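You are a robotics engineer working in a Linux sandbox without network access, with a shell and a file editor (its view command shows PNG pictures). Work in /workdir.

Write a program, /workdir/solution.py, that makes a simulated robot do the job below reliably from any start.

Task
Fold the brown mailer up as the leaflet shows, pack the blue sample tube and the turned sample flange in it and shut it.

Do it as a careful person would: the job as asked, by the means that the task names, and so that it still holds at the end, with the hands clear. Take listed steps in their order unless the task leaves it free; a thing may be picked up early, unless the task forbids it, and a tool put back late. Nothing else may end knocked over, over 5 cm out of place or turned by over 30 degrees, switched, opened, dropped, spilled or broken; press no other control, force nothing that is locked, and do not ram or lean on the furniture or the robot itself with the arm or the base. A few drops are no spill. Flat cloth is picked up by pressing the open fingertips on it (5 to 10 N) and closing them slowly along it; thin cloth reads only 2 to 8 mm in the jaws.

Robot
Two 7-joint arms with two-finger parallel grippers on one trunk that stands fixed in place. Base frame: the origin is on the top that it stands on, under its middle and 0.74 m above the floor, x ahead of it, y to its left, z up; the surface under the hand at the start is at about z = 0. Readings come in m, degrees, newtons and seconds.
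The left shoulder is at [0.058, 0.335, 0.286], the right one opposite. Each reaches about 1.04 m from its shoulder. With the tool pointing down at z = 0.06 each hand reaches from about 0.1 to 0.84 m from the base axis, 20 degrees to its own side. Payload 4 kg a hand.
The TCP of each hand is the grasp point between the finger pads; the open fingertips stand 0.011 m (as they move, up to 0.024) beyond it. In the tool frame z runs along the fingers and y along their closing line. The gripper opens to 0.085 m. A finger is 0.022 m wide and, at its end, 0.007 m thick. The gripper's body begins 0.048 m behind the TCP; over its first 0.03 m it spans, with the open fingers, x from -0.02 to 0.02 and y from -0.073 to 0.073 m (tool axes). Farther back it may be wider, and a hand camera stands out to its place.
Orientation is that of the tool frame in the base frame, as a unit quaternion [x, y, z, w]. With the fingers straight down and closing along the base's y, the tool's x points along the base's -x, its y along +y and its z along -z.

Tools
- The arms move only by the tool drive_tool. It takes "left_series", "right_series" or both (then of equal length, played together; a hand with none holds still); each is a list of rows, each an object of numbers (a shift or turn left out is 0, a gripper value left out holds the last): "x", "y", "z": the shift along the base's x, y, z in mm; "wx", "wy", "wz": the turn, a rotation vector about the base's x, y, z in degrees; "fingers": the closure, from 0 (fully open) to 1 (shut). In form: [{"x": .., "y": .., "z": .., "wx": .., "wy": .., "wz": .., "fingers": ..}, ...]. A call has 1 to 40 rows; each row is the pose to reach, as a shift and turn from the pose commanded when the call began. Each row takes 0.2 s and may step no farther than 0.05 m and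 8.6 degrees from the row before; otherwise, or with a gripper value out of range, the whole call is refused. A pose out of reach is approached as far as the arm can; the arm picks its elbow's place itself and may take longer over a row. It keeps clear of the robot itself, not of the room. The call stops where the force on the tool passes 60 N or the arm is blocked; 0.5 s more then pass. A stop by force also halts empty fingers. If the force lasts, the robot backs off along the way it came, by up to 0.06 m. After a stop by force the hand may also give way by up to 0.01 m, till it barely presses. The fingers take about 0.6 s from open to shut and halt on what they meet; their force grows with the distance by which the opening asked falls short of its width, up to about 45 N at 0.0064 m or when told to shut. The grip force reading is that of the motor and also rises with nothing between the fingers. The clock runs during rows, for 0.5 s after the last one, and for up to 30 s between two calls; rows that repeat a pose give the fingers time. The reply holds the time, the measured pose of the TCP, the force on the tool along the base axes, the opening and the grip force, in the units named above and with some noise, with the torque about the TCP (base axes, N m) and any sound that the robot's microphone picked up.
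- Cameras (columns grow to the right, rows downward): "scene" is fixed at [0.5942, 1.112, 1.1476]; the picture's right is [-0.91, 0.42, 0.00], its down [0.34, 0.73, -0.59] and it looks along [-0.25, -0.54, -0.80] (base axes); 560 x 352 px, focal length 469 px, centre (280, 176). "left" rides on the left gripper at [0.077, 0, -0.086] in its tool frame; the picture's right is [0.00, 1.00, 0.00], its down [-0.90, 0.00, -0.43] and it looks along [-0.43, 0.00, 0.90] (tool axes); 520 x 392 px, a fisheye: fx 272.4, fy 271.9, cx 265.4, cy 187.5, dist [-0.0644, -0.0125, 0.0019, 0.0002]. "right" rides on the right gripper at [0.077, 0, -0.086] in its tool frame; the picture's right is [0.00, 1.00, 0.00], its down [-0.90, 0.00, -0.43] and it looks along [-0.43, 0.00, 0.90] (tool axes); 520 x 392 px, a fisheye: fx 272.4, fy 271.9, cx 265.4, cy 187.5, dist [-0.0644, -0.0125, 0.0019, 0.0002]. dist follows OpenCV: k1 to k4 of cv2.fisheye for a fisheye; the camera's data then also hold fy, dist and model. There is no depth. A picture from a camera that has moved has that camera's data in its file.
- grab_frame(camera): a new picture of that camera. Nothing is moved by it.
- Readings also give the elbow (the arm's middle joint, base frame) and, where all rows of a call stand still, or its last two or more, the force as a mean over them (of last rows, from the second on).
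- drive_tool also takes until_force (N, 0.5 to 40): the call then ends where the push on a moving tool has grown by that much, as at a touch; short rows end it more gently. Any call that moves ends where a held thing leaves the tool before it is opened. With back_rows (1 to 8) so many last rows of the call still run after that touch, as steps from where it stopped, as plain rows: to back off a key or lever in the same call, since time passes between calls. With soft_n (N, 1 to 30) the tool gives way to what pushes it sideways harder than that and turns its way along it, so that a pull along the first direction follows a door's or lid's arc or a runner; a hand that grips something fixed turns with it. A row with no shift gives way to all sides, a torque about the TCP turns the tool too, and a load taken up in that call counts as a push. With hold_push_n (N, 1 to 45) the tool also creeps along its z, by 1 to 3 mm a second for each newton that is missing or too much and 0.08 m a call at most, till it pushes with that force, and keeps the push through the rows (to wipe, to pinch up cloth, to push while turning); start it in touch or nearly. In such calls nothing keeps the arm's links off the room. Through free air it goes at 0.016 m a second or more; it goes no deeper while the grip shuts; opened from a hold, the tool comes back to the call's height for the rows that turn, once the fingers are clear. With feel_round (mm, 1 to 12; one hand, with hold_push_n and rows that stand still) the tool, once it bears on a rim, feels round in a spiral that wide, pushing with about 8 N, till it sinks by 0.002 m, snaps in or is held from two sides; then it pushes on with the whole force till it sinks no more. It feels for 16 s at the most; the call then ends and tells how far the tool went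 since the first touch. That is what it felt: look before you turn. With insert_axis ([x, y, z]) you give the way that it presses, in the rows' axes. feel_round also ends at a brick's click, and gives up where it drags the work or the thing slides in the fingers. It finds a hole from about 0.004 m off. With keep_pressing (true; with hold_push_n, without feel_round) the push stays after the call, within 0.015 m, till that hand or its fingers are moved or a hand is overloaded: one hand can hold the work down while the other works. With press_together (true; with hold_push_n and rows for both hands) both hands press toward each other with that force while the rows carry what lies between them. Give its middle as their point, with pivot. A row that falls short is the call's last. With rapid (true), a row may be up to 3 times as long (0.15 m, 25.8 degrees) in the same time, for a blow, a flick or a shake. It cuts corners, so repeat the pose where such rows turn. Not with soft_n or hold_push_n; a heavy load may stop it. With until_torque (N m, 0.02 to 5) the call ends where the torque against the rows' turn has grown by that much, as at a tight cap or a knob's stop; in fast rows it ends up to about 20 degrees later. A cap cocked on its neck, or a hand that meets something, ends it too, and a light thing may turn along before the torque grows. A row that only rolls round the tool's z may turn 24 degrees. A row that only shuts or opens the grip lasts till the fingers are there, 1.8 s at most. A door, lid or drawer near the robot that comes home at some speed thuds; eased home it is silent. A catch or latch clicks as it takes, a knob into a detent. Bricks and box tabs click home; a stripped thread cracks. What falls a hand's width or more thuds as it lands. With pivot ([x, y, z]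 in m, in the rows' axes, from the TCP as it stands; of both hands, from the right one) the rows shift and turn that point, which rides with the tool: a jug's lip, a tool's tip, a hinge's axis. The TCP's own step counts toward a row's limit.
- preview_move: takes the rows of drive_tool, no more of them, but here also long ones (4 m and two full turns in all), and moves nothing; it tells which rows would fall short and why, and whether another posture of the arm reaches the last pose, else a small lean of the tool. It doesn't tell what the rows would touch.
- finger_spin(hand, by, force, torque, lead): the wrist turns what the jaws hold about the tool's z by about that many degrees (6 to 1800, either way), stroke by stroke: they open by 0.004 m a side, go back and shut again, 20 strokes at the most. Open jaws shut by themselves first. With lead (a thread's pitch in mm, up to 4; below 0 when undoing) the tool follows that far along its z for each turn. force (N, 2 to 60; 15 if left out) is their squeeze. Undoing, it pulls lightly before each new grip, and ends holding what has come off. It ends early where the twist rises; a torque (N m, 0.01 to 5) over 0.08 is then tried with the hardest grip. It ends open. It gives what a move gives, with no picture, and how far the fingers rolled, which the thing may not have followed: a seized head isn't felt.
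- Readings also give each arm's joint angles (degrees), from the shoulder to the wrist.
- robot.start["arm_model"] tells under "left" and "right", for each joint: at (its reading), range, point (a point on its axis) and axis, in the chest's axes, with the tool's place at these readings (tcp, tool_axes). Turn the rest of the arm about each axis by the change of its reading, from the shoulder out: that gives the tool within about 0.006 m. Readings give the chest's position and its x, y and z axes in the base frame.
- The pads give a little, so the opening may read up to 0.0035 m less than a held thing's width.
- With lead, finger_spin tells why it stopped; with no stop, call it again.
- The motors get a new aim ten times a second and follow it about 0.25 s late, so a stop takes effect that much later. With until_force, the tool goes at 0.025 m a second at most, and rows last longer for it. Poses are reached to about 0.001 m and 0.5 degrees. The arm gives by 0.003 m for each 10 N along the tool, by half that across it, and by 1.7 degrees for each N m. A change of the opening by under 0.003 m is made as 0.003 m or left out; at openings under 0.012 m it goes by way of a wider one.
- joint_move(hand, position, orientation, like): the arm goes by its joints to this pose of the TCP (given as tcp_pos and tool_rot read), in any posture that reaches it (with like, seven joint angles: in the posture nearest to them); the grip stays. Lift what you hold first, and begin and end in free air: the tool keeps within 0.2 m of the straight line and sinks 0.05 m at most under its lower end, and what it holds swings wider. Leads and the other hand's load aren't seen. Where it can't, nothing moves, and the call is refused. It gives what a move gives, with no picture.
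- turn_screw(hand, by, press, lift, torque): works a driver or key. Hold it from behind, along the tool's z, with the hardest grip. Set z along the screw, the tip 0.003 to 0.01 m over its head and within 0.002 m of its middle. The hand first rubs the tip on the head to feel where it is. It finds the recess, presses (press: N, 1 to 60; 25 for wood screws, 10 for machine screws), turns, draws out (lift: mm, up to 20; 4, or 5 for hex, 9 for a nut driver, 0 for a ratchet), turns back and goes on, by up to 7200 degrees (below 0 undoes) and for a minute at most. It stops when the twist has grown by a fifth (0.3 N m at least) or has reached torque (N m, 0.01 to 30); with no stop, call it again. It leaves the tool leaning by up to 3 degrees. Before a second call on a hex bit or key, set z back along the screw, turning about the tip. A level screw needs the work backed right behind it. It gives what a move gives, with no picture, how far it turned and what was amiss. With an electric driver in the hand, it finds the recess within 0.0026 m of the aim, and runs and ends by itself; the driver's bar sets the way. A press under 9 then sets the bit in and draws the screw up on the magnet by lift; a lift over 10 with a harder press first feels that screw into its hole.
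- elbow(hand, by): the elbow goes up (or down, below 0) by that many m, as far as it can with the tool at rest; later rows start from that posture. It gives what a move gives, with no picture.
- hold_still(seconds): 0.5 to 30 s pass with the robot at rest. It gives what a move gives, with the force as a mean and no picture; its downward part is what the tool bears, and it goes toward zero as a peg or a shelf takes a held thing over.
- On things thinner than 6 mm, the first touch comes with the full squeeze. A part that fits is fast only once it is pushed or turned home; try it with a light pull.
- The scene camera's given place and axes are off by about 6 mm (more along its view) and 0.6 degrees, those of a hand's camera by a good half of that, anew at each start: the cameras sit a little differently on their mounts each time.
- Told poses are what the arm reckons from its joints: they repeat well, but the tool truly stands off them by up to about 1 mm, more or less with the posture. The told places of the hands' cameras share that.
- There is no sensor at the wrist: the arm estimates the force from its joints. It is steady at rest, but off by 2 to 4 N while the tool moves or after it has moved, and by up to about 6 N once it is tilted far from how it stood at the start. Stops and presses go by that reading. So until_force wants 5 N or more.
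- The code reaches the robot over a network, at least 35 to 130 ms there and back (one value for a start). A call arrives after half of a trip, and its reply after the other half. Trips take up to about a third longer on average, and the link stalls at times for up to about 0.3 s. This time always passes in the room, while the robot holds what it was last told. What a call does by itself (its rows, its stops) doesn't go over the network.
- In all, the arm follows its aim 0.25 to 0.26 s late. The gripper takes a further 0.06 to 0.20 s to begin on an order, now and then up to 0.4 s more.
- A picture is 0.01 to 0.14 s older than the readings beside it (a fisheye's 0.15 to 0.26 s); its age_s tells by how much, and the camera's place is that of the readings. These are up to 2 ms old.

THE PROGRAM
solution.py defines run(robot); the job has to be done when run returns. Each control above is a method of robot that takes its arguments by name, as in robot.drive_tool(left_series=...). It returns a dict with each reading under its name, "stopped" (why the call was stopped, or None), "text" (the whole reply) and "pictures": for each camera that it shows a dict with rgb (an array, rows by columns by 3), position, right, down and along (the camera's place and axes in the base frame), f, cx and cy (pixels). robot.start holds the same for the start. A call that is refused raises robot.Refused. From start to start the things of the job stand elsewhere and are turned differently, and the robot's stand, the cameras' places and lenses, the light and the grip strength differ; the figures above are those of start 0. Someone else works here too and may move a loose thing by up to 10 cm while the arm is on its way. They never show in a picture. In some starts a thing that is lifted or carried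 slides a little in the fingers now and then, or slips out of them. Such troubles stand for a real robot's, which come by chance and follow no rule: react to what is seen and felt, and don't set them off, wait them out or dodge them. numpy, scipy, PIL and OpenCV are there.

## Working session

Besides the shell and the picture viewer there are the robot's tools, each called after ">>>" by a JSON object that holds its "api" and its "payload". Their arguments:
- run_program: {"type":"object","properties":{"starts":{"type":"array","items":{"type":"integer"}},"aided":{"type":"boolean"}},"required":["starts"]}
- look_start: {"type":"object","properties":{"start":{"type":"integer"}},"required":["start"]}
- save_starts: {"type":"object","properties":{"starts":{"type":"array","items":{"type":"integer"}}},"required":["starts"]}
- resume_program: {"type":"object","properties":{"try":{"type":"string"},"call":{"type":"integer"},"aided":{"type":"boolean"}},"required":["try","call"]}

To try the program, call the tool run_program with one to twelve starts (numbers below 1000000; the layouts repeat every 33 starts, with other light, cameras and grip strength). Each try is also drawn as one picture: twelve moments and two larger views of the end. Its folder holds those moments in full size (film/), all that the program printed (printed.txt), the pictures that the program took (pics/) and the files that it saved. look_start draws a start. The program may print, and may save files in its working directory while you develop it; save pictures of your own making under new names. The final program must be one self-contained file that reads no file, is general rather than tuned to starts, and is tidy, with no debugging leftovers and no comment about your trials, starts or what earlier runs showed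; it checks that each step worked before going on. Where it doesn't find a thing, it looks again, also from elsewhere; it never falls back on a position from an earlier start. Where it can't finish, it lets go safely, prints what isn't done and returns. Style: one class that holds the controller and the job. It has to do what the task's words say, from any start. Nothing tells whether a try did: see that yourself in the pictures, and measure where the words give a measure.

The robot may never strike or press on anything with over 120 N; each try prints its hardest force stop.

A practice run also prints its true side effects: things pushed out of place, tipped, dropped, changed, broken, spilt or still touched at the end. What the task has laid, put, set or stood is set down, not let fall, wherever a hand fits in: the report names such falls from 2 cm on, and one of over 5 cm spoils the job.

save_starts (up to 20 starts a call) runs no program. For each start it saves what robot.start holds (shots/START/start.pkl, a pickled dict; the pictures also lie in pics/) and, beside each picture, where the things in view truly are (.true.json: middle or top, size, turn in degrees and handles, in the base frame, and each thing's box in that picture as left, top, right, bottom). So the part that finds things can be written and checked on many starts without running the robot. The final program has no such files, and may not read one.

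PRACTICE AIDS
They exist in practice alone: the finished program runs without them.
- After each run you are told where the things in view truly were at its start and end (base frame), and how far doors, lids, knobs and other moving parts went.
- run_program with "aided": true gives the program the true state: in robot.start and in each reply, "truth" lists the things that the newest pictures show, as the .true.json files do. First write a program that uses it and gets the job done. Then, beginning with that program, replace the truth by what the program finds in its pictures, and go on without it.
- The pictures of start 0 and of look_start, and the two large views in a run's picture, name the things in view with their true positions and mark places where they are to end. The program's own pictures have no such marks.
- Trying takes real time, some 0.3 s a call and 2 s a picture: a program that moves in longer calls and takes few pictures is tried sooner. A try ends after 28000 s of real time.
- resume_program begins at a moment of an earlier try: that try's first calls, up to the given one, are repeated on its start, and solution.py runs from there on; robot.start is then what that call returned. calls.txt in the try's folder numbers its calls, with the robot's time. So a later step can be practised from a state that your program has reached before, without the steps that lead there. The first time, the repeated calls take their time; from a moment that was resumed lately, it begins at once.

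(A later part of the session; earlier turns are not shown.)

```bash
cd /workdir && cat src/b_arm.py
```

```text
class MailerJob:
    """The controller of the two arms and the job that they do."""

    def __init__(self, robot):
        self.robot = robot
        self.reading = robot.start
        self.random = np.random.default_rng(0)
        self.aim = {hand: self.measured(hand) for hand in HANDS}
        self.gap = {hand: OPEN for hand in HANDS}
        self.shoulder, self.links = {}, {}
        for hand in HANDS:
            model = robot.start["arm_model"][hand]
            points = np.array(model["point"] + [model["tcp"]]) + robot.start["chest position"]
            self.shoulder[hand] = np.array([points[0, 0], points[0, 1], points[1, 2]])
            self.links[hand] = np.linalg.norm(np.diff(points[1::2], axis=0), axis=1)
        self.table = None  # pose of the table top
        self.leaflet = None  # pose of the leaflet's stand
        self.clutter = []  # (x, y, radius) of small things that must stay as they are
        self.items = {}  # poses of the things to pack that still lie on the table
        self.pose = None  # pose of the mailer
        self.shape = {}  # its crease angles
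        self.holder = None  # the hand that holds the mailer
        self.load = None  # the hand that carries a thing, and the thing's spheres in its tool frame
        self.sounds = []
        self.hold_lists = {}

    # ---- Arm model: the elbow stays above the line from shoulder to wrist.

    def measured(self, hand):
        return (np.array(self.reading[hand + "_tcp_pos"], float),
                Rotation.from_quat(self.reading[hand + "_tool_rot"]).as_matrix())

    def joints(self, hand, position, rot):
        """Six joint angles that reach tool poses, and the slack left to reach and joint limits."""
        upper, fore, tool = self.links[hand]
        wrist = position - tool * rot[..., 2] - self.shoulder[hand]
        distance = np.linalg.norm(wrist, axis=-1)
        pan = np.arctan2(wrist[..., 1], wrist[..., 0])
        bend = np.arccos(np.clip((distance ** 2 - upper ** 2 - fore ** 2) / (2 * upper * fore), -1, 1))
        lift = (np.arccos(wrist[..., 2] / distance)
                - np.arctan2(fore * np.sin(bend), upper + fore * np.cos(bend)))
        rest = np.swapaxes(spin(pan) @ spin(lift + bend, 2, 0), -1, -2) @ (rot * [-1, -1, 1])
        angles = np.stack([pan, lift, bend, np.arctan2(rest[..., 1, 2], rest[..., 0, 2]),
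                           np.arccos(np.clip(rest[..., 2, 2], -1, 1)),
                           np.arctan2(rest[..., 2, 1], -rest[..., 2, 0])], axis=-1)
        return angles, np.minimum(self.joint_slack(hand, angles), np.minimum(distance - 0.25, 0.722 - distance))

    def joint_slack(self, hand, angles):
        """Distance from the joints' limits; the wrist also keeps in front of the mast and off the shoulder's axis."""
        least, most = (-100, 150) if hand == "left" else (-150, 100)
        low, high = np.radians([[least, -40, 10, -140, 14, -170], [most, 100, 146, 140, 113, 170]])
        radius = np.sin(np.cumsum(angles[..., 1:3], axis=-1)) @ self.links[hand][:2]
        return np.minimum((np.minimum(angles - low, high - angles) * [0.3, 0.3, 1.0, 0.3, 0.3, 0.2]).min(-1),
                          radius - 0.2)

    def forward(self, hand, angles):
        """TCP position, tool axes and elbow for six joint angles."""
        upper, fore, tool = self.links[hand]
        pan, lift, bend, twist, flex, roll = np.moveaxis(angles, -1, 0)
        elbow = self.shoulder[hand] + upper * (spin(pan) @ spin(lift, 2, 0))[..., 2]
        forearm = spin(pan) @ spin(lift + bend, 2, 0)
        rot = forearm @ spin(twist) @ spin(flex, 2, 0) @ spin(roll) * [-1, -1, 1]
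        return elbow + fore * forearm[..., 2] + tool * rot[..., 2], rot, elbow

    def arm_balls(self, hand, position, rot, elbow, gap):
        """Spheres that cover the hand, the forearm and the upper arm."""
        centres, radii = hand_balls(gap)
        wrist = position - self.links[hand][2] * rot[..., 2]
        limbs = [wrist + (elbow - wrist) * share for share in (0.25, 0.5, 0.75, 1.0)]
        limbs += [elbow + (self.shoulder[hand] - elbow) * share for share in (0.2, 0.4, 0.6)]
        return (np.concatenate([position[..., None, :] + centres @ np.swapaxes(rot, -1, -2),
                                np.stack(limbs, axis=-2)], axis=-2),
                np.r_[radii, 0.05, 0.05, 0.055, 0.07, 0.055, 0.055, 0.055])

    def present_balls(self, hand):
        return self.arm_balls(hand, *self.measured(hand), np.array(self.reading[hand + "_elbow"]), self.gap[hand])

    # ---- Room model

    def room_distance(self, points):
        """Distance of points from the leaflet, the window behind the table and small things."""
        along, depth, height = np.moveaxis(local(self.leaflet, points), -1, 0)
        profile = np.maximum(np.maximum(0.453 * height - 0.891 * (depth + 0.0965), height - 0.265),
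                             0.976 * (depth - 0.0965) + 0.216 * height)
        beyond = np.abs(along) - 0.21
        distance = (np.hypot(np.maximum(profile, 0), np.maximum(beyond, 0))
                    + np.minimum(np.maximum(profile, beyond), 0))
        distance = np.minimum(distance, 0.39 - local(self.table, points)[..., 0])
        for x, y, radius in self.clutter:
            distance = np.minimum(distance, self.post_distance(points, x, y, 0.075) - radius)
        return distance

    @staticmethod
    def post_distance(points, x, y, height):
        return np.sqrt((points[..., 0] - x) ** 2 + (points[..., 1] - y) ** 2
                       + np.maximum(points[..., 2] - height, 0) ** 2)

    def trunk_distance(self, points):
        """Distance of points from the camera mast and the columns of the arms."""
        distance = np.minimum(self.post_distance(points, -0.015, 0, 1.0) - 0.04,
                              self.post_distance(points, 0.015, 0, 0.08) - 0.07)
        for x, y, z in self.shoulder.values():
            distance = np.minimum(distance, self.post_distance(points, x, y, z) - 0.06)
        return distance

    def item_distance(self, points, items=None):
        """Distance of points from the things to pack."""
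        distance = np.ones(points.shape[:-1])
        for name, pose in (self.items if items is None else items).items():
            half, radius = ITEM_SIZES[name]
            x, y, z = np.moveaxis(local(pose, points), -1, 0)
            distance = np.minimum(distance, np.sqrt(np.maximum(np.abs(x) - half, 0) ** 2 + y ** 2
                                                    + np.maximum(z - 0.01, 0) ** 2) - radius)
        return distance

    def table_margin(self, points):
        """How far points lie inside the table's edges."""
        return ([0.4, 0.7] - np.abs(local(self.table, points)[..., :2])).min(-1)

    def arm_clearance(self, balls, radii):
        """Clearance of an arm's spheres from the room and the trunk."""
        return np.minimum((self.room_distance(balls) - radii).min(-1),
                          (self.trunk_distance(balls[..., :-3, :]) - radii[:-3]).min(-1))

    def reach(self, hand, position, rot, gap):
        """Joint angles, slack and spheres of an arm at tool poses."""
        angles, slack = self.joints(hand, position, rot)
        balls, radii = self.arm_balls(hand, position, rot, self.forward(hand, angles)[2], gap)
        return angles, np.minimum(slack, self.arm_clearance(balls, radii) - 0.01), balls, radii

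    # ---- Motion

    def call(self, control, **arguments):
        try:
            self.reading = getattr(self.robot, control)(**arguments)
        except self.robot.Refused as refusal:
            raise Failed(f"the robot refused a move ({refusal})") from refusal
        self.sounds += [line for line in self.reading["text"].splitlines() if "click" in line.lower()]
        return self.reading

    def drive(self, ways, **options):
        """Lead hands through lists of (position, axes, gap, metres per row); False if stopped short."""
        rows = {hand: [] for hand in ways}
        last = {hand: (*self.aim[hand], self.gap[hand]) for hand in ways}
        for goals in zip(*ways.values()):
            turns = [Rotation.from_matrix(goal[1] @ last[hand][1].T).as_rotvec()
                     for hand, goal in zip(ways, goals)]
            count = max(max(np.linalg.norm(goal[0] - last[hand][0]) / goal[3], np.linalg.norm(rotvec) / 0.145,
                            abs(goal[2] - last[hand][2]) / (2000 * goal[3]))
                        for hand, goal, rotvec in zip(ways, goals, turns))
            count = max(1, int(np.ceil(count - 1e-6)))
            for hand, (position, rot, gap, _), rotvec in zip(ways, goals, turns):
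                start, start_rot, start_gap = last[hand]
                for share in np.arange(1, count + 1) / count:
                    rows[hand].append((start + (position - start) * share,
                                       Rotation.from_rotvec(rotvec * share).as_matrix() @ start_rot,
                                       start_gap + (gap - start_gap) * share))
                last[hand] = (position, rot, gap)
        while any(rows.values()):
            size = min(self.chunk_size(hand, rows[hand]) for hand in rows)
            stop = self.call("drive_tool", **options, **{
                hand + "_series": [self.row(hand, *goal) for goal in rows[hand][:size]] for hand in rows})["stopped"]
            if stop:
                rows = {hand: rows.get(hand, [(*self.aim[hand], self.gap[hand])] * max(map(len, rows.values())))
                        for hand in {*rows, self.holder} - {None}}
                self.aim = {hand: self.measured(hand) for hand in HANDS}
                if "left the tool" not in stop or self.load is not None:
                    return False
                size = min(int(re.search(r"\d+", stop).group()), len(rows[next(iter(ways))]) - 1)
                self.gap.update({hand: rows[hand][size][2] for hand in rows})
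                return self.drive({hand: [(*goal, 0.049) for goal in rows[hand][size:]] for hand in rows}, **options)
            for hand in rows:
                self.aim[hand], self.gap[hand] = rows[hand][:size][-1][:2], rows[hand][:size][-1][2]
            rows = {hand: rows[hand][size:] for hand in rows}
        return True

    def chunk_size(self, hand, rows):
        """How many rows fit in one call; their turn from its start must stay short of a half turn."""
        for index, (_, rot, _) in enumerate(rows[:40]):
            if np.trace(rot @ self.aim[hand][1].T) < -0.9:
                return index
        return 40

    def row(self, hand, position, rot, gap):
        shift = (position - self.aim[hand][0]) * 1000
        rotvec = Rotation.from_matrix(rot @ self.aim[hand][1].T).as_rotvec(degrees=True)
        values = [*shift, *rotvec, np.clip(1 - gap / OPEN, 0, 1)]
        return dict(zip(("x", "y", "z", "wx", "wy", "wz", "fingers"), map(float, values)))

    def opening(self, hand):
        return self.reading[hand + "_opening"] * 1000

    def force(self, hand):
        return np.array(self.reading[hand + "_wrist_force"], float)

    def move(self, hand, position=None, rot=None, gap=None, pace=0.04, **options):
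        goal = (self.aim[hand][0] if position is None else position, self.aim[hand][1] if rot is None else rot,
                self.gap[hand] if gap is None else gap, pace)
        return self.drive({hand: [goal]}, **options)

    def settle(self, hand):
        """In free air: take up any difference between where the hand is and where it was sent."""
        position, rot = self.aim[hand]
        for _ in range(3):
            found, found_rot = self.measured(hand)
            if np.linalg.norm(found - position) < 0.002 and np.trace(found_rot @ rot.T) > 2.9995:
                return
            self.aim[hand] = (found, found_rot)
            self.move(hand, position, rot)
        self.aim[hand] = self.measured(hand)
        raise Failed(f"the {hand} hand does not get where it is sent")

    def straighten(self, hand):
        """In free air: bring an elbow that has swung sideways back over the line from shoulder to wrist."""
        angles = self.joints(hand, *self.aim[hand])[0]
        if np.linalg.norm(self.forward(hand, angles)[2] - self.reading[hand + "_elbow"]) > 0.04:
            self.call("elbow", hand=hand, by=0.3)
        if abs(self.reading[hand + "_joint angles"][2]) > 50 and self.aim[hand][0][2] > 0.2:
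            pan, lift, bend, twist, flex, roll = np.degrees(angles)
            side = 1 if hand == "left" else -1
            self.call("joint_move", hand=hand, position=list(map(float, self.aim[hand][0])),
                      orientation=list(map(float, Rotation.from_matrix(self.aim[hand][1]).as_quat())),
                      like=list(map(float, (-side * pan, lift, 0, bend, -side * twist, flex, side * roll))))

    def free_space(self, hand, gap):
        """A function that gives the clearance of an arm at joint angles from everything around it."""
        card = cKDTree(placed(self.pose, card_points(self.shape, 12))) if self.pose is not None else None
        other = self.present_balls(OTHER[hand])

        def clearance(angles):
            position, rot, elbow = self.forward(hand, angles)
            balls, radii = self.arm_balls(hand, position, rot, elbow, gap)
            if self.load is not None and self.load[0] == hand:
                balls = np.concatenate([position[:, None] + self.load[1] @ np.swapaxes(rot, -1, -2), balls], axis=1)
                radii = np.r_[self.load[2], radii]
            near = np.minimum(self.item_distance(balls), balls[..., 2])
            if card is not None:
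                near = np.minimum(near, card.query(balls, distance_upper_bound=0.15)[0])
            return np.minimum.reduce([(near - radii).min(-1), self.arm_clearance(balls, radii) - 0.005,
                                      ball_gap(balls, radii, *other) - 0.015,
                                      self.joint_slack(hand, angles) + 0.02])
        return clearance

    def route(self, hand, goal, clearance):
        """A list of joint angles that leads to a goal with room to spare, or None."""
        start = self.joints(hand, *self.aim[hand])[0]
        roll = np.radians(self.reading[hand + "_joint angles"][6]) * (1 if hand == "left" else -1)
        start[5] = roll + wrap(start[5] - roll)
        ends = np.array([start, goal])
        allowed = np.minimum(clearance(ends) - 0.002, 0.02)
        weight = np.array([0.6, 0.6, 0.5, 0.3, 0.35, 0.1])

        def passable(first, second):
            count = 2 + int(np.abs((second - first) * weight).sum() / 0.012)
            angles = np.linspace(first, second, count)
            away = np.abs((angles[:, None] - ends) * weight).sum(-1)
            return (clearance(angles) >= np.minimum((allowed + 0.1 * away).min(-1), 0.02)).all()

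        def duration(path):
            return (np.abs(np.diff(path, axis=0)) * [1.3, 1.3, 1.3, 1, 1, 1]).max(-1).sum()

        def lifted(angles, height):
            position, rot, _ = self.forward(hand, angles)
            return angles + wrap(self.joints(hand, position + height * UP, rot)[0] - angles)

        paths = [np.array([start, lifted(start, a), lifted(goal, b), goal])
                 for a in (0, 0.05, 0.12, 0.2, 0.3) for b in (0, 0.05, 0.12, 0.2, 0.3)]
        for path in sorted(paths, key=duration):
            if all(passable(a, b) for a, b in zip(path, path[1:])):
                return path
        trees = [([start], [0]), ([goal], [0])]
        for attempt in range(900):
            aim = start + (goal - start) * self.random.uniform() + self.random.normal(size=6) * [.7, .4, .4, .5, .5, .7]
            tips = {}
            for side in (attempt % 2, 1 - attempt % 2):
                nodes, parents = trees[side]
                distance = np.abs((np.array(nodes) - aim) * weight).sum(-1)
                parent = distance.argmin()
                if not tips:
                    aim = nodes[parent] + (aim - nodes[parent]) * min(1, 0.15 / distance[parent])
                if not passable(nodes[parent], aim):
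                    break
                nodes.append(aim)
                parents.append(parent)
                tips[side] = [len(nodes) - 1]
                while tips[side][-1]:
                    tips[side].append(parents[tips[side][-1]])
            if len(tips) == 2:
                nodes = [trees[0][0][i] for i in tips[0][::-1]] + [trees[1][0][i] for i in tips[1][1:]]
                path = [0]
                while path[-1] < len(nodes) - 1:
                    path.append(next(i for i in range(len(nodes) - 1, path[-1], -1)
                                     if i == path[-1] + 1 or passable(nodes[path[-1]], nodes[i])))
                return np.array(nodes)[path]
        return None

    def travel(self, hand, position, rot, gap=None, insist=True):
        """Bring a hand through free air to a pose, moving the other one aside if it is free and in the way."""
        gap = self.gap[hand] if gap is None else gap
        goal = self.joints(hand, position, rot)[0]
        path = self.route(hand, goal, self.free_space(hand, max(gap, self.gap[hand])))
        if path is None and insist and self.holder is None:
            self.park(OTHER[hand], insist=False)
            path = self.route(hand, goal, self.free_space(hand, max(gap, self.gap[hand])))
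        if path is None:
            raise Failed(f"no free way for the {hand} hand")
        way, last = [], self.aim[hand]
        angles = np.vstack([np.linspace(a, b, 2 + int(np.abs(b - a).max() / 0.01))[1:]
                            for a, b in zip(path, path[1:])])
        poses = list(zip(*self.forward(hand, angles)[:2]))
        for this, following in zip(poses, poses[1:]):
            if np.linalg.norm(following[0] - last[0]) > 0.045 or np.trace(following[1] @ last[1].T) < 2.98:
                way.append((*this, gap, 0.049))
                last = this
        way.append((position, rot, gap, 0.049))
        for part in np.array_split(np.arange(len(way)), 1 + len(way) // 22):
            if not self.drive({hand: way[part[0]:part[-1] + 1]}):
                raise Failed(f"the {hand} hand met something on its way")
            self.straighten(hand)
        self.settle(hand)

    def rest_pose(self, hand):
        """A pose high up on the hand's own side, clear of the work."""
        side = 1 if hand == "left" else -1
        position = self.shoulder[hand] * [1, 1, 0] + [*(0.36 * heading(55 * side)), 0.3]
        return position, attitude(heading(55 * side))

    def park(self, hand, insist=True):
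        position, rot = self.rest_pose(hand)
        if np.linalg.norm(self.aim[hand][0] - position) > 0.01:
            roll = np.clip(self.joints(hand, *self.aim[hand])[0][5], -2.0, 2.0)
            self.travel(hand, position, spin(-roll) @ rot, insist=insist)
```

```bash
cd /workdir && cat src/c_fold.py
```

```text
    # ---- The folds

    @staticmethod
    def against(point, normal, rot, length=0.0):
        """Where the shut fingertips stand when they just touch a plane through a point from the normal's side."""
        depth = 11 * abs(normal @ rot[:, 0]) + 8 * abs(normal @ rot[:, 1]) + length * max(normal @ rot[:, 2], 0)
        return point + normal * depth

    @staticmethod
    def beside(point, outward, rot):
        """Where the shut fingertips stand when their end touches a point from a side."""
        return point + rot[:, :2] @ ([11, 8] * np.clip(4 * np.asarray(outward) @ rot[:, :2], -1, 1))

    def over_bend(self, sign, x, rot):
        """Keys that push the front (-1) or back (+1) wall over by its outer face, and let it come back."""
        keys = []
        for angle, then in ((90, None), (115, None), (135, None), (158 + 2 * sign, "dwell"), (110, None)):
            cos, sin = heading(angle)
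            along, normal = np.array([0, sign * cos, sin]), np.array([0, sign * sin, -cos])
            touch = np.array([x, sign * 59, CARD / 2]) + 48 * along + CARD / 2 * normal
            keys.append(Key(self.beside(touch, (0, sign, 0), rot), rot, 0, 10, then))
        return keys

    def rub(self, outward, camera, give, way):
        """Keys that set the shut fingertips down outside an edge and then lead their inner side along
        a way of (point, lean, pace)."""
        outward = np.array([*outward, 0.0])
        rots = [attitude(camera, lean * outward[:2]) for _, lean, _ in way]
        keys = [Key(self.beside(np.array(point, float), outward, rot), rot, 0, pace)
                for (point, _, pace), rot in zip(way, rots)]
        down = keys[0]._replace(tip=keys[0].tip + 20 * outward, pace=10, then="touch")
        return [withdrawn(down, 30), down, keys[0]._replace(then="feel", give=give * outward)] + keys[1:]

    def front_fold(self, shape):
        """Rub the front wall's edge up with a fingertip, then bend the wall past upright till it sets."""
        strokes = []
        for camera in ((0, -1), (1, 0), (-1, 0), (0, 1)):
            for x in (30, -30):
                keys = self.rub((0, -1), camera, 10, [
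                    ((x, -59 - 62.5 * heading(angle)[0] + press, 62.5 * heading(angle)[1]), lean, 4) for
                    angle, lean, press in ((0, 0, 10), (10, 0, 10), (20, 0, 10), (30, 4, 9), (40, 10, 8), (48, 15, 6))])
                rot = keys[-1].rot
                strokes.append(keys + self.over_bend(-1, x, rot) + [Key((x, -100, 50), rot), Key((x, -110, 90), rot)])
        return Fold("front wall", strokes, [shape] + [{**shape, "front": a} for a in (50, 90, 120, 145, 86)],
                    self.holds([(0, 15), (-25, 15), (25, 15), (0, 35)], 44), 40, (0, -6))

    def back_fold(self, shape):
        """Rub the lid's far edge up till it stays up a little, plough under it to the back wall and bend
        that past upright."""
        strokes = []
        for x in (0, 40, -40):
            keys = self.rub((0, 1), (0, 1), 5, [((x, y, z), lean, pace) for y, z, lean, pace in (
                (288, 0, 0, 4), (287, 12, 0, 6), (283, 35, 4, 6), (272, 60, 10, 6), (255, 66, 10, 6),
                (305, 62, 10, 20), (308, 6, 10, 20), (284, 6, 12, 8), (273, 36, 22, 8), (258, 72, 30, 8),
                (235, 113, 30, 10), (200, 150, 30, 12), (150, 178, 30, 14), (95, 187, 30, 14),
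                (52, 191, 30, 14), (150, 178, 30, 25), (245, 135, 30, 25), (235, 60, 30, 25), (200, 14, 30, 20),
                (130, 25, 30, 12), (90, 36, 30, 10), (76, 45, 28, 10))])
            rot = keys[-1].rot
            strokes.append(keys + self.over_bend(1, x, rot) + [Key((x, 110, 50), rot), Key((x, 170, 60), rot)])
        return Fold("back wall", strokes, [shape] + [{**shape, "back": back, "lid": lid, "tuck": 13}
                                                     for back, lid in ((30, 18), (80, 15), (82, -23))],
                    [Key((x, -28, CARD), attitude((0, -1), (0, -15)), 44, then="press") for x in (0, 35, -35)], 25, (0, 2))

    def ear_fold(self, shape, side, sign):
        """Swing an ear of the front (-1) or back (+1) wall round, past square, till it sets."""
        wall = "back" if sign > 0 else "front"
        name = f"{wall} ear{'+' if side > 0 else '-'}"
        cos, sin = heading(shape[wall])
        along, inward = np.array([0, sign * cos, sin]), np.array([0, -sign * sin, cos])
        outward = np.array([side, 0.0, 0.0])
        root = np.array([side * 100, sign * 59, CARD / 2])

        def key(angle, radius=40, off=0.0, pace=8):
            late = np.clip((angle - 20) / 70, 0, 1)
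            rot = attitude((side, 0), (side * (34 - 20 * late), -10) if sign > 0 else (side * 10, 12 * late - 12))
            cos, sin = heading(angle)
            normal = sin * outward - cos * inward
            touch = (root + (20 + 8 * late) * along + radius * (cos * outward + sin * inward)
                     + (CARD / 2 + off) * normal)
            return Key(self.against(touch, normal, rot, 22), rot, 0, pace)

        keys = [key(-15, 85, 12, 20), key(-15, 51, 15, 20)]
        keys.insert(0, keys[0]._replace(tip=keys[0].tip + 50 * UP))
        keys += [key(10, 52), key(35, 49), key(60, 44), key(90), key(120), key(146)._replace(then="dwell"),
                 key(110), key(66, 42)]
        keys.append(keys[-1]._replace(tip=keys[-1].tip + 60 * UP + 15 * outward, pace=20))
        return Fold(name, [keys], [{**shape, name: a} for a in (0, 90, 140, 80)],
                    self.holds([(-side * 35, -5), (-side * 55, -5)], 45), 20)

    @staticmethod
    def straddle(side, inner, outer, pace=4, then=None):
        """The key that puts the ends of the two pads at two places (x, z) across a side wall."""
        (x, z), (across, rise) = np.add(inner, outer) / 2, np.subtract(outer, inner)
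        lean = np.degrees(np.arctan2(-rise, across))
        return Key((side * x, -2, z), attitude((0, -1), (side * lean, 0)), np.hypot(across, rise), pace, then)

    def roll(self, side):
        """Keys that roll an inner wall over the ears, pinch its foot to the outer wall and press its tabs home."""
        return [self.straddle(side, *key) for key in (
            ((60, 68), (109, 46), 5), ((63, 52), (108, 40)), ((68, 38), (108, 32)), ((72, 24), (108, 22)),
            ((76, 13), (107, 13)), ((88, 12), (106, 12)), ((100, 11), (100, 11), 4, "pause"),
            ((60, 14), (140, 14), 20, "pause"), ((60, 90), (140, 90), 20), ((100, 85), (100, 85), 20, "pause"),
            ((100, 70), (100, 70), 8), ((100, 54), (100, 54), 3, "pause"), ((100, 70), (100, 70), 5),
            ((100, 120), (100, 120), 25))]

    def side_fold(self, shape, side, lock):
        """Raise a side wall, roll its inner half over the ears and pinch the two till the tabs click."""
        mark = "+" if side > 0 else "-"
        keys = self.rub((side, 0), (0, -1), 5, [((side * x, -2, z), lean, pace) for x, z, lean, pace in (
            (230, 0, 0, 4), (229, 12, 0, 5), (224, 30, 4, 6), (213, 46, 10, 6), (199, 54, 10, 6),
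            (245, 50, 10, 20), (248, 4, 10, 20), (226, 5, 12, 8), (215, 24, 22, 6), (203, 48, 28, 6), (183, 74, 28, 8),
            (162, 90, 28, 8))])
        keys += [self.straddle(side, *key) for key in (
            ((143, 100), (174, 84), 8), ((115, 105), (165, 81), 8), ((87, 101), (137, 77), 8), ((68, 86), (118, 62), 6))]
        shapes = [{**shape, "outer" + mark: o, "top" + mark: t, "inner" + mark: i}
                  for o, t, i in ((0, 0, 0), (45, 15, 15), (90, 20, 20), (90, 45, 45))]
        if lock:
            keys += self.roll(side)
            shapes.append({**shape, **LOCKED[side]})
        else:
            keys += [self.straddle(side, *key) for key in (
                ((63, 75), (113, 52), 5, "dwell"), ((70, 88), (128, 58), 10), ((115, 110), (175, 80), 15),
                ((185, 110), (245, 80), 15), ((190, 145), (250, 115), 20))]
            shapes.append({**shape, "outer" + mark: 48, "top" + mark: 28, "inner" + mark: 20})
        return Fold("side wall" + mark, [keys], shapes, self.holds([(-side * 45, -5), (-side * 62, -5)], 45), 20)

    def lock_fold(self, shape, side):
        """Roll a creased side wall in while the other hand stands the back wall upright by its far ear."""
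        mark = "+" if side > 0 else "-"
        keys = [self.straddle(side, *key) for key in (
            ((180, 140), (241, 102), 20), ((175, 88), (236, 50), 20), ((115, 90), (176, 52), 10),
            ((87, 88), (146, 50), 8), ((68, 80), (122, 46), 6))]
        shapes = [{**shape, "outer" + mark: o, "top" + mark: t, "inner" + mark: i}
                  for o, t, i in ((50, 27, 60), (50, 27, 25), (90, 45, 45))] + [{**shape, **LOCKED[side]}]
        hinge, tilt = np.array([0, 59, CARD / 2]), turn((1, 0, 0), 14)
        grips = [Key(np.array([-side * 102, 36, 30]), attitude((0, camera), (0, lean)), 40, 15, "grip")
                 for camera in (-1, 1) for lean in (0, -12, 12, -25)]
        grips = [key._replace(give=Key(hinge + tilt @ (key.tip - hinge) - 3 * UP, tilt @ key.rot, 0, 4)) for key in grips]
        return Fold("inner wall" + mark, [keys + self.roll(side)], shapes, grips, 0)

    @staticmethod
    def on_card(shape, name, x, y):
        """Where a point on the underside of the flat blank is in a shape, and the normal there."""
        rot, shift = panel_frames(shape)[name]
        return rot @ [x, y, 0] + shift, -rot[:, 2]

    def wing_fold(self, shape, side):
        """Swing a wing of the lid round from behind, past square, till it sets. The lid sways meanwhile."""
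        name = "wing" + ("+" if side > 0 else "-")
        shapes, keys = [], []
        for angle, sway, lean, off, pace, then in (
                (0, 0, (36, 24), 16, 15, None), (0, 0, (36, 24), 0, 8, None), (25, 9, (36, 16), 0, 8, None),
                (55, 11, (34, 8), 0, 8, None), (85, 5, (30, 0), 0, 8, None), (110, -3, (26, 0), 0, 8, None),
                (135, -11, (22, 0), 0, 8, "dwell"), (100, -3, (26, 0), 0, 10, None), (70, 0, (30, 4), 12, 12, None)):
            shapes.append({**shape, name: angle, "lid": shape["lid"] + sway})
            rot = attitude((side, 0), (side * lean[0], lean[1]))
            touch, normal = self.on_card(shapes[-1], name, side * 127, 172)
            keys.append(Key(self.beside(touch + off * normal, normal, rot), rot, 0, pace, then))
        keys = [withdrawn(keys[0], 60)] + keys + [withdrawn(keys[-1], 60)]
        return Fold(name, [keys], [shape, shapes[3], shapes[6], {**shape, name: 78}],
                    self.holds([(-side * 35, -15), (-side * 55, -15)], 45), 20)

    def tuck_fold(self, shape):
        """Pinch the tuck flap and bend it forward while the lid goes back, till both creases set."""
        strokes = []
        shapes = [{**shape, "lid": lid, "tuck": tuck} for lid, tuck in (
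            (shape["lid"], shape["tuck"]), (-36, 40), (-48, 62), (-58, 84), (-66, 104), (-52, 80), (-38, 58))]
        for x, camera in ((0, 1), (0, -1), (45, 1), (-45, -1)):
            keys = []
            for stage, then in zip(shapes, ("grip", None, None, None, "dwell", None, None)):
                touch, normal = self.on_card(stage, "tuck", x, 266)
                rot = attitude((camera, 0), (0, -np.degrees(np.arctan2(normal[2], normal[1]))))
                keys.append(Key(touch - CARD / 2 * normal, rot, 60 * (then == "grip"), 10, then))
            keys.append(keys[-1]._replace(gap=40, pace=15, then="pause"))
            strokes.append([withdrawn(keys[0], 60)] + keys + [withdrawn(keys[-1], 60)])
        return Fold("tuck flap", strokes, shapes, self.holds([(0, -20), (-55, -20), (55, -20)], 45), 20)

    def lid_fold(self, shape):
        """Swing the lid over with one finger, turn the tuck flap in with the other and press the lid home."""
        strokes = []
        way = ((shape["lid"], 32, 12), (shape["lid"], 32, 0), (-15, 32, 0), (5, 32, 0), (25, 28, 0), (42, 18, 0), (55, 6, 0))
        for camera in (1, -1):
            def key(rear, front, pace=8, then=None):
                """The key that puts the ends of the two pads at two places."""
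                _, across, drop = rear - front
                return Key((rear + front) / 2, attitude((camera, 0), (0, -np.degrees(np.arctan2(drop, across)))),
                           np.hypot(across, drop), pace, then)

            def on_lid(lid, off=0):
                touch, normal = self.on_card({**shape, "lid": lid}, "lid", 0, 208)
                return touch + off * normal

            def ahead(rear, lean, gap):
                return rear + gap * np.array([0, -heading(lean)[0], heading(lean)[1]])

            keys = [key(on_lid(lid, off), ahead(on_lid(lid, off), lean, 82), 10) for lid, lean, off in way]
            keys += [key(on_lid(lid), self.on_card({**shape, "lid": lid, "tuck": tuck}, "tuck", 0, 236.4 + radius)[0], 5)
                     for lid, tuck, radius in ((56, 62, 36), (56, 88, 34), (57, 112, 32), (63, 112, 31), (70, 107, 28))]
            keys += [key(on_lid(lid), ahead(on_lid(lid), lean, gap), pace, then) for lid, lean, gap, pace, then in (
                (72, -15, 62, 8, None), (82, -5, 62, 5, None), (94, -5, 62, 3, "dwell"), (80, -5, 62, 3, None))]
            strokes.append([withdrawn(keys[0], 70)] + keys + [withdrawn(keys[-1], 70)])
        holds = [Key((side * 107, -8, 66), attitude((side * camera, 0), (side * lean, 0)), 50)
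                 for lean in (20, 30) for camera in (1, -1) for side in (1, -1)]
        shapes = [{**shape, "lid": lid, "tuck": tuck} for lid, tuck in ((shape["lid"], 58), (0, 58), (30, 58), (56, 58))]
        return Fold("lid", strokes, shapes + [FOLDED], holds, 20)

    @staticmethod
    def holds(places, gap):
        """Ways to press both fingertips on the mailer's floor, upright ones first."""
        return [Key((x, y, CARD), attitude(heading(camera), lean * heading(camera)), gap)
                for lean in (0, 15, -15, 28, -28) for x, y in places for camera in range(0, 360, 30)
                if abs(y) + (gap / 2 + 7) * abs(heading(camera)[0]) + 11 * abs(heading(camera)[1]) < 52]
```

```bash
cd /workdir && cat src/d_do.py src/e_plan.py
```

```text
    # ---- Doing a fold

    def approach(self, hand, keys, poses=None, pose=None):
        """Bring a hand to the first of some keys, with the other hand out of the way of them all."""
        poses = self.pose[None] if poses is None else poses
        other = self.present_balls(OTHER[hand])
        if self.holder is None:
            for key in keys:
                if ball_gap(*self.reach(hand, *tool_pose(poses, key), key.gap)[2:], *other).min() < 0.04:
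                    self.park(OTHER[hand])
                    break
        self.travel(hand, *tool_pose(self.pose if pose is None else pose, keys[0]), keys[0].gap)

    def take_hold(self, hand, key, force):
        """Press the fingertips on the card or, for a key that says so, pinch it between them."""
        if key.then == "grip":
            self.approach(hand, [withdrawn(key, 65), key])
            self.stroke(hand, [key])
            if not 0.7 < self.opening(hand) < 8:
                raise Failed(f"the card is not between the fingers of the {hand} hand")
            if key.give:
                self.stroke(hand, [key.give])
        else:
            self.approach(hand, [raised(key, 70), key])
            self.bear_on(hand, key, force)
        self.holder = hand

    def bear_on(self, hand, key, force):
        """Lower a hand onto the card till it presses with about a force."""
        self.move(hand, tool_pose(self.pose, raised(key, 8))[0])
        unloaded = self.force(hand)[2]
        self.move(hand, self.aim[hand][0] - (0.008 + force * 0.0003) * UP, pace=0.005)
        for _ in range(5):
            missing = force - (self.force(hand)[2] - unloaded)
            if abs(missing) < 2.0 + 0.08 * force:
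                return
            self.move(hand, self.aim[hand][0] - min(missing * 0.00032, 0.005) * UP)
        raise Failed(f"the {hand} hand finds nothing to press on")

    def let_go(self, key):
        hand, self.holder = self.holder, None
        if key.then == "grip":
            key = (key.give or key)._replace(gap=key.gap, pace=15, then="pause")
            self.stroke(hand, [key, withdrawn(key, 65)])
        else:
            self.stroke(hand, [raised(key, 10)._replace(pace=10), raised(key, 80)._replace(pace=40)])

    def stroke(self, hand, keys):
        """Lead a hand through keys. After a touch, heights count from the table as it was felt."""
        way, lift = [], 0.0
        for index, key in enumerate(keys):
            position, rot = tool_pose(self.pose, key)
            way.append((position + (lift - 0.002 * (key.then == "touch")) * UP, rot, key.gap, key.pace / 1000))
            if key.then or index == len(keys) - 1:
                if not self.drive({hand: way}):
                    raise Failed(f"the {hand} hand was stopped in a fold")
                way = []
            if key.then == "touch":
                lift = self.measured(hand)[0][2] - position[2] - 0.0003
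            elif key.then == "feel":
                self.feel_edge(hand, key, lift)
            elif key.then == "dwell":
                self.call("hold_still", seconds=7)
            elif key.then == "grip":
                self.move(hand, tool_pose(self.pose, key._replace(gap=0))[0], gap=0, pace=0.005)

    def feel_edge(self, hand, key, lift):
        """Correct the mailer's pose till the arm gives as much as a key against an edge asks for."""
        outward = spin(self.pose[2]) @ unit(key.give)
        for _ in range(5):
            missing = np.linalg.norm(key.give) / 1000 - (self.measured(hand)[0] - self.aim[hand][0]) @ outward
            if -0.0012 < missing < 0.0002 * np.linalg.norm(key.give):
                return
            self.pose = self.pose - missing * outward
            self.move(hand, tool_pose(self.pose, key)[0] + lift * UP, pace=0.004)
        raise Failed(f"the {hand} hand does not find the edge of the card")

    def perform(self, fold, worker, keys, hold):
        self.take_hold(OTHER[worker], hold, fold.force)
        if any(fold.brace):
            self.move(self.holder, self.aim[self.holder][0] + spin(self.pose[2]) @ [*fold.brace, 0] / 1000)
        self.approach(worker, keys)
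        self.stroke(worker, keys[1:])
        self.shape = fold.shapes[-1]
        self.let_go(hold)
    # ---- Where to do a fold

    def usable_holds(self, fold):
        """For each stroke of a fold: the holds that keep clear of it and of the card, with their clearance."""
        if id(fold) not in self.hold_lists:
            cloud = np.vstack([card_points(shape, 8) for shape in fold.shapes] + [UP[None]])
            card = cKDTree(cloud[cloud[:, 2] > 0.012])
            radii = hand_balls(0)[1]
            holders = np.array([key_balls(raised(hold, 0))[0] for hold in fold.holds])
            room = np.min([card.query(holders + height * UP)[0] - radii for height in (0, 0.03, 0.07)], 0) + 0.008
            room = room[:, 8 * (fold.holds[0].then == "grip"):].min(-1)
            lists = []
            for keys in fold.strokes:
                gaps = np.min([ball_gap(key_balls(key)[0], radii, holders, radii) for key in keys], 0) - 0.008
                lists.append([pair for pair in zip(fold.holds, np.minimum(room, gaps)) if pair[1] > 0.01])
            self.hold_lists[id(fold)] = (fold, lists)
        return self.hold_lists[id(fold)][1]

    def card_slack(self, poses, shapes):
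        """Clearance of the mailer in some shapes, at many poses. Flat card passes under the trunk."""
        cloud = np.vstack([card_points(shape, 30, filled=False) for shape in shapes])
        cloud = cloud[np.unique(np.round(cloud / 0.025), axis=0, return_index=True)[1]]
        floor = np.array([[x, y, 0] for x in (-0.1, 0.1) for y in (-0.06, 0.06)])
        slack = self.table_margin(placed(poses, floor)).min(-1) - 0.01
        for part in np.array_split(np.flatnonzero(slack > -0.03), 1 + len(poses) // 3000):
            points = placed(poses[part], cloud)
            slack[part] = np.minimum(slack[part], self.room_distance(points).min(-1))
            if (cloud[:, 2] > 0.004).any():
                slack[part] = np.minimum(slack[part], self.trunk_distance(points[:, cloud[:, 2] > 0.004]).min(-1))
        return slack

    @staticmethod
    def footprint(shapes, keys=()):
        """A search tree of the places, in the mailer's frame, where card or fingers come near the table."""
        cloud = np.vstack([card_points(shape, 15) for shape in shapes] + [key_balls(key)[0] for key in keys])
        return cKDTree(cloud[cloud[:, 2] < 0.045, :2])

    def item_slack(self, poses, footprint, items=None):
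        """Clearance of a footprint from the things to pack, at many poses of the mailer."""
        slack = np.ones(len(poses))
        for name, pose in (self.items if items is None else items).items():
            half, radius = ITEM_SIZES[name]
            for point in placed(pose, np.outer([-half, 0, half], [1, 0, 0])):
                offset = np.einsum("ni,nij->nj", point - poses * [1, 1, 0], spin(poses[:, 2]))
                slack = np.minimum(slack, footprint.query(offset[:, :2])[0] - radius - 0.01)
        return slack

    def fold_slack(self, fold, poses, enough=0.03):
        """For each pose of the mailer: the best slack for a fold and the (hand, keys, hold) that give it."""
        base = self.card_slack(poses, fold.shapes)
        best, choice = np.zeros(len(poses)), np.full(len(poses), None)
        for keys, holds in zip(fold.strokes, self.usable_holds(fold)):
            for worker in HANDS:
                live = np.flatnonzero(np.minimum(base, enough) > best + 0.002)
                slack, roll, trail = base[live], None, []
                for index, key in enumerate(keys):
                    if not len(live):
                        break
                    position, rot = tool_pose(poses[live], key)
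                    angles, room, balls, radii = self.reach(worker, position, rot, key.gap)
                    if key.then == "touch":
                        room = np.minimum(room, self.table_margin(position) - 0.015)
                    if roll is not None:
                        room[np.abs(angles[:, 5] - roll) > np.pi] = -1
                    if index % 3 == 1 or key.then:
                        trail.append(balls[:, 8:].astype(np.float32))
                    keep = np.minimum(slack, room) > best[live]
                    live, slack, roll = live[keep], np.minimum(slack, room)[keep], angles[keep, 5]
                    trail = [part[keep] for part in trail]
                for hold, clear in holds:
                    todo = np.flatnonzero(np.minimum(np.minimum(slack, clear), enough) > best[live] + 0.002)
                    if not len(todo):
                        continue
                    room = np.minimum(slack[todo], clear)
                    for key in (withdrawn(hold, 65) if hold.then == "grip" else raised(hold, 70), hold):
                        _, more, balls, radii = self.reach(OTHER[worker], *tool_pose(poses[live[todo]], key), key.gap)
                        keep = np.minimum(room, more) > best[live[todo]]
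                        todo, room, balls = todo[keep], np.minimum(room, more)[keep], balls[keep].astype(np.float32)
                    for part in trail:
                        room = np.minimum(room, ball_gap(part[todo], radii[8:], balls[:, 8:], radii[8:]) - 0.008)
                    for index, value in zip(live[todo], room):
                        if value > best[index]:
                            best[index], choice[index] = value, (worker, keys, hold)
        return best, choice

    @staticmethod
    def handles():
        """Ways to pinch the standing front wall, upright ones first."""
        return [Key((x, -60, 34), attitude((camera, 0), (lean, -2)), 44, 15, "grip")
                for lean in (0, 15, -15, 28, -28) for x in (40, -40) for camera in (1, -1)]

    def handle_slack(self, hand, key, poses):
        return np.minimum(*(self.reach(hand, *tool_pose(poses, k), k.gap)[1] for k in (key, withdrawn(key, 65))))

    def cell(self, poses):
        """Indices of the grid poses nearest to some poses."""
        where = np.round(local(self.table, poses * [1, 1, 0])[..., :2] / GRID_STEP).astype(int)
        turn_index = np.round(poses[..., 2] / (2 * np.pi) * GRID[2]).astype(int)
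        return np.ravel_multi_index((where[..., 0] + GRID[0] // 2, where[..., 1] + GRID[1] // 2, turn_index),
                                    GRID, mode=("clip", "clip", "wrap"))

    def survey(self, folds):
        """For a grid of mailer poses, find how much slack each fold has and where the mailer can be led."""
        cells = np.indices(GRID).reshape(3, -1).T
        self.grid = placed(self.table, (cells - np.array(GRID) // 2) * [GRID_STEP, GRID_STEP, 0])
        self.grid[:, 2] = cells[:, 2] * 2 * np.pi / GRID[2]
        edges = []
        for step in ((1, 0, 0), (0, 1, 0), (1, 1, 0), (1, -1, 0), (0, 0, 1)):
            target = np.ravel_multi_index((cells + step).T, GRID, mode=("clip", "clip", "wrap"))
            edges.append((np.arange(len(cells)), target, np.full(len(cells), 0.5 * np.linalg.norm(step))))
        self.edges = [np.concatenate(part) for part in zip(*edges)]
        held = np.zeros(len(self.grid), bool)
        near = self.card_slack(self.grid, [FOLDED]) > 0
        for key in self.handles()[::3]:
            for hand in HANDS:
                todo = np.flatnonzero(near & ~held)
                held[todo] = self.handle_slack(hand, key, self.grid[todo]) > 0.005
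        near &= np.max([np.linalg.norm(self.grid[:, :2] - shoulder[:2], axis=1)
                        for shoulder in self.shoulder.values()], axis=0) < 0.95
        self.stages, self.push_ways = [], self.pushes()
        for fold in folds:
            slack, free = np.zeros(len(self.grid)), np.zeros(len(self.grid))
            slack[near] = self.fold_slack(fold, self.grid[near])[0]
            movable = held if fold.shapes[0] else np.ones(len(self.grid), bool)
            free[movable] = self.card_slack(self.grid[movable], fold.shapes[:1])
            self.stages.append(Stage(slack, free, self.footprint(fold.shapes, fold.strokes[0]),
                                     self.footprint(fold.shapes[:1])))

    @staticmethod
    def risk(slack):
        """The cost, in seconds, of working with little slack."""
        return np.where(slack > 0.003, 80 * np.clip(1 - slack / 0.028, 0, 1) ** 2, np.inf)

    def plan(self, first, item_cost):
        """For each fold from the first on: the cost of the rest if it is done at a grid pose, the cost if
        the mailer may be moved before, and the next grid pose on that way."""
        count, rest, policies = len(self.grid), 0.0, []
        for stage in self.stages[:first - 1 if first else None:-1]:
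            here = rest + self.risk(stage.slack)
            live = np.flatnonzero(np.isfinite(here))
            here[live] += np.where(self.item_slack(self.grid[live], stage.busy) < 0.02, item_cost, 0)
            toll = np.where(stage.free > 0.008, np.where(stage.free > 0.025, 1.0, 4.0), np.inf)
            live = np.flatnonzero(np.isfinite(toll))
            toll[live] += np.where(self.item_slack(self.grid[live], stage.covered) < 0.012, item_cost / 10, 0)
            start, end, weight = self.edges
            weight = np.r_[weight * (toll[start] + toll[end]) / 2, here + 1]
            start, end = np.r_[start, np.full(count, count)], np.r_[end, np.arange(count)]
            usable = np.isfinite(weight) & (start != end)
            graph = sparse.csr_matrix((weight[usable], (start[usable], end[usable])), (count + 1, count + 1))
            moved, onward = dijkstra(graph, False, count, return_predecessors=True)
            policies.insert(0, Policy(here, moved[:count] + REGRIP, onward[:count]))
            rest = np.minimum(here, moved[:count] + REGRIP)
        return policies

    def lead_way(self, stage, policy, shape, start):
        """Mailer poses, close together, that lead from a pose to where a fold is best done."""
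        nearby = np.unique(self.cell(start + np.mgrid[-2:3, -2:3, -2:3].reshape(3, -1).T * [0.025, 0.025, 0.15]))
        offsets = self.grid[nearby] - start
        offsets[:, 2] = 0.25 * wrap(offsets[:, 2])
        cost = policy.moved[nearby] + 150 * np.linalg.norm(offsets, axis=1)
        if not np.isfinite(cost.min()):
            raise Failed("there is no way to lead the mailer to where the next fold can be done")
        cells = [nearby[cost.argmin()]]
        while policy.onward[cells[-1]] < len(self.grid):
            cells.append(policy.onward[cells[-1]])
        corners = np.vstack([start, self.grid[cells]])

        def slack(poses):
            return np.minimum(self.card_slack(poses, [shape]), self.item_slack(poses, stage.covered))

        room, way, index = slack(corners), [start[None]], 0
        while index < len(corners) - 1:
            for goal in range(len(corners) - 1, index, -1):
                poses = between(way[-1][-1], corners[goal])
                if goal == index + 1 or (np.isfinite(policy.moved[self.cell(poses[3:])]).all() and
                                         slack(poses).min() >= min(room[index:goal + 1].min(), 0.02) - 0.002):
                    break
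            way.append(poses[1:])
            index = goal
        return np.vstack(way)

    # ---- Moving the mailer

    def lead(self, way):
        """Slide the mailer along a way by its front wall, changing grips where needed."""
        while len(way) > 1:
            options = []
            for order, key in enumerate(self.handles()):
                for hand in HANDS:
                    roll = self.joints(hand, *tool_pose(way, key))[0][:, 5]
                    slack = self.handle_slack(hand, key, way)
                    good = np.cumprod((slack > 0) & (np.abs(np.diff(roll, prepend=roll[0])) < 1)).sum()
                    if good > 1:
                        options.append((good + 100 * min(slack[:good].min(), 0.02) - 0.02 * order, good, hand, key))
            if not options:
                raise Failed("no hand can lead the mailer on")
            _, good, hand, key = max(options, key=lambda option: option[0])
            self.approach(hand, [withdrawn(key, 65), key], way[:good])
            self.take_hold(hand, key, 0)
            goals = tool_pose(way[np.r_[2:good:2, good - 1]], key._replace(gap=0))
            if not self.drive({hand: [(position, rot, 0, 0.03) for position, rot in zip(*goals)]}):
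                raise Failed("the mailer is stuck")
            self.pose, way = way[good - 1], way[good - 1:]
            self.let_go(key)

    @staticmethod
    def pushes():
        """Ways to move the flat blank, as (keys, direction, steps of the blank, steps of the hand).

        Pushed square at an edge, it slides in the way that costs the least friction work. Rubbed on
        top, it follows the fingertips half way, since they grip it no better than the table does.
        """
        edges = [((x, -121.5), 90, 76, (-20, 0, 20) if x == 0 else (0,)) for x in (-50, 0, 50)]
        edges.append(((0, 293), -90, 76, (-20, 0, 20)))
        for side in (1, -1):
            inward = 90 + 90 * side
            edges += [((side * 238, 0), inward, 52, (-15, 15)), ((side * 143, 190), inward, 22, (0,)),
                      ((side * 152, -84), inward, 20, (0,)), ((side * 204, -54.5), 90 + 2.3 * side, 40, (0,)),
                      ((side * 204, 54.5), -90 - 2.3 * side, 40, (0,))]
        support, pushes = card_points({}, 15)[:, :2], []
        for point, inward, gap, offsets in edges:
            normal, along = heading(inward), heading(inward + 90)
            keys = [Key((*(point - 11 * normal), 0), attitude(camera * normal), gap) for camera in (1, -1)]
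            for offset in offsets:
                contact = (point + offset * along) / 1000
                swing = (support - contact) @ [[0, 1], [-1, 0]]
                drift, rate = optimize.fmin(
                    lambda twist: np.linalg.norm(normal + twist[0] * along + twist[1] * swing, axis=1).sum(),
                    (0.1, 0.5), disp=False)
                step = 0.02 * np.r_[normal + drift * along - rate * contact @ [[0, 1], [-1, 0]], rate]
                step[:2] = spin(step[2] / 2)[:2, :2] @ step[:2]
                steps = [np.zeros(3)]
                for _ in range(11):
                    steps.append(composed(steps[-1], step))
                pushes.append((keys, normal, np.array(steps), np.array(steps)))
        for direction in range(0, 360, 45):
            steps = np.outer(0.018 * np.arange(6), [*heading(direction), 0])
            keys = [Key((*(-45 * heading(direction)), CARD), attitude(heading(camera), lean * heading(camera)))
                    for lean in (0, 20) for camera in range(0, 360, 90)]
            pushes.append((keys, None, steps, 2 * steps))
        return pushes

    def possible_pushes(self, starts):
        """Every push that a hand can make from some poses, as (start's index, cost, push)."""
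        found = {}
        for number, (keys, inward, steps, hand_steps) in enumerate(self.push_ways):
            ways, tracks = composed(starts[:, None], steps), composed(starts[:, None], hand_steps)
            card = self.card_slack(ways.reshape(-1, 3), [{}]).reshape(len(starts), -1)
            items = self.item_slack(ways.reshape(-1, 3), self.stages[0].covered).reshape(len(starts), -1)
            for key, hand in ((key, hand) for key in keys for hand in HANDS):
                position, rot = tool_pose(tracks, key)
                angles, slack, balls, radii = self.reach(hand, position, rot, key.gap)
                slack = np.minimum(slack, self.table_margin(position) - 0.05)
                slack[:, 0] -= 0.012
                good = ((slack > 0.003) & (card >= np.minimum(card[:, :1] - 0.001, 0.025))
                        & (np.abs(angles[..., 5] - angles[:, :1, 5]) < 2.5))
                toll = ((items < np.minimum(items[:, :1] - 0.001, 0.025))
                        | ((self.item_distance(balls) - radii).min(-1) < 0.025))
                cost = REGRIP + np.arange(len(steps)) + ITEM_COST * np.maximum.accumulate(toll, axis=1)
                cost += 300 * np.maximum(0.025 - np.minimum.accumulate(slack, axis=1), 0)
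                for row, step in np.argwhere(np.cumprod(good, axis=1)[:, 1:]) + [0, 1]:
                    if cost[row, step] < found.get((number, row, step), (0, np.inf))[1]:
                        found[number, row, step] = (row, cost[row, step], Push(
                            hand, key, inward, ways[row, :step + 1], tracks[row, :step + 1]))
        return list(found.values())

    def push_plan(self, fold, policy):
        """The best series of pushes toward a pose for the first fold that leaves room for error."""
        beam, best = [(0.0, self.pose, [])], (np.inf, [])
        for _ in range(6):
            moves = self.possible_pushes(np.array([pose for _, pose, _ in beam]))
            if not moves:
                break
            costs = np.array([beam[row][0] + cost for row, cost, _ in moves])
            series = [beam[row][2] + [push] for row, _, push in moves]
            ends = np.array([push.way[-1] for _, _, push in moves])
            error = np.array([0.014 + 0.0012 * len(push.way) for _, _, push in moves])[:, None, None]
            around = self.cell(ends[:, None] + np.r_[np.zeros((1, 3)), np.eye(3), -np.eye(3)] * error * [1, 1, 4])
            moved = policy.moved[around[:, 0]]
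            done = costs + np.minimum(policy.here[around], moved[:, None] + 120).mean(1)
            tried = np.argsort(done)[:40]
            done = done[tried] + self.risk(self.fold_slack(fold, ends[tried])[0]) / 2
            if done.min() < best[0]:
                best = (done.min(), series[tried[done.argmin()]])
            order = np.argsort(costs + moved)
            order = order[np.sort(np.unique(self.cell(ends[order]) // 2, return_index=True)[1])]
            beam = [(costs[i], ends[i], series[i]) for i in order[:40] if costs[i] + moved[i] + 10 < best[0]]
            if not beam:
                break
        return best[1]

    def push(self, hand, key, inward, way, track):
        """Move the flat blank along a way, with the fingertips on the table at its edge or on top of it."""
        start = key if inward is None else key._replace(tip=key.tip - np.r_[14 * inward, 0])
        self.approach(hand, [raised(start, 50), key], track)
        if inward is None:
            self.bear_on(hand, key, 14)
        else:
            self.stroke(hand, [start._replace(pace=10, then="touch")])
        height = self.aim[hand][0][2] + 0.0005 * (inward is not None)
        goals = [(np.r_[position[:2], height], rot, key.gap, 0.02) for position, rot in zip(*tool_pose(track, key))]
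        if not self.drive({hand: goals}):
            raise Failed("the blank is stuck")
        self.pose = track[-1]
        self.stroke(hand, [raised(start, 3), raised(start, 60)._replace(pace=40)])
        self.pose = way[-1]

    def sweeps(self, index, policies, pose):
        """Where the mailer will probably be if a fold is done at a pose, as (poses, footprint) for all that follows."""
        swept = [(pose[None], self.stages[index].busy)]
        for stage, policy in zip(self.stages[index + 1:], policies[1:]):
            cells = [self.cell(pose)]
            if policy.moved[cells[0]] < policy.here[cells[0]]:
                while policy.onward[cells[-1]] < len(self.grid):
                    cells.append(policy.onward[cells[-1]])
                swept.append((self.grid[cells], stage.covered))
                pose = self.grid[cells[-1]]
            swept.append((pose[None], stage.busy))
        return swept

    def ready(self, fold, stage, policies, patience):
        """The (hand, keys, hold) for a fold if the mailer is best left where it is for it."""
        (slack,), (choice,) = self.fold_slack(fold, self.pose[None])
        cell = self.cell(self.pose)
        rest = min(policies[1].here[cell], policies[1].moved[cell], 1e4) if policies[1:] else 0.0
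        if self.item_slack(self.pose[None], stage.busy)[0] < 0.008:
            rest += ITEM_COST
        return choice if self.risk(slack) + rest < policies[0].moved[cell] + patience else None

    def bring(self, index, fold):
        """Move the mailer till a fold can be done; returns the working hand, its keys and the hold."""
        stage, flat, pushes = self.stages[index], not fold.shapes[0], []
        for attempt in range(16):
            self.locate()
            policies = self.plan(index, ITEM_COST)
            choice = self.ready(fold, stage, policies, 20 * attempt + 30 * flat)
            if choice:
                swept = [(self.pose[None], stage.busy)]
            elif flat:
                pushes = self.push_plan(fold, policies[0])
                if not pushes:
                    break
                swept = [(push.way, self.footprint([{}], [push.key])) for push in pushes]
            else:
                swept = [(self.lead_way(stage, policies[0], fold.shapes[0], self.pose), stage.covered)]
            blocking = [name for name in self.items if self.blocks(name, *swept[0])]
            if blocking:
                self.put_aside(blocking[0], swept + self.sweeps(index, policies, swept[-1][0][-1]))
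            elif choice:
                return choice
            elif flat:
                self.push(*pushes[0])
            else:
                self.lead(swept[0][0])
        raise Failed(f"the mailer cannot be brought to where its {fold.name} can be folded")

    def blocks(self, name, poses, footprint):
        """Whether a thing to pack lies in the way of a footprint that goes through some poses."""
        slack = self.item_slack(poses, footprint, {name: self.items[name]})
        return slack.min() < 0.008 and (len(slack) == 1 or slack.min() < slack[0] - 0.001)
```

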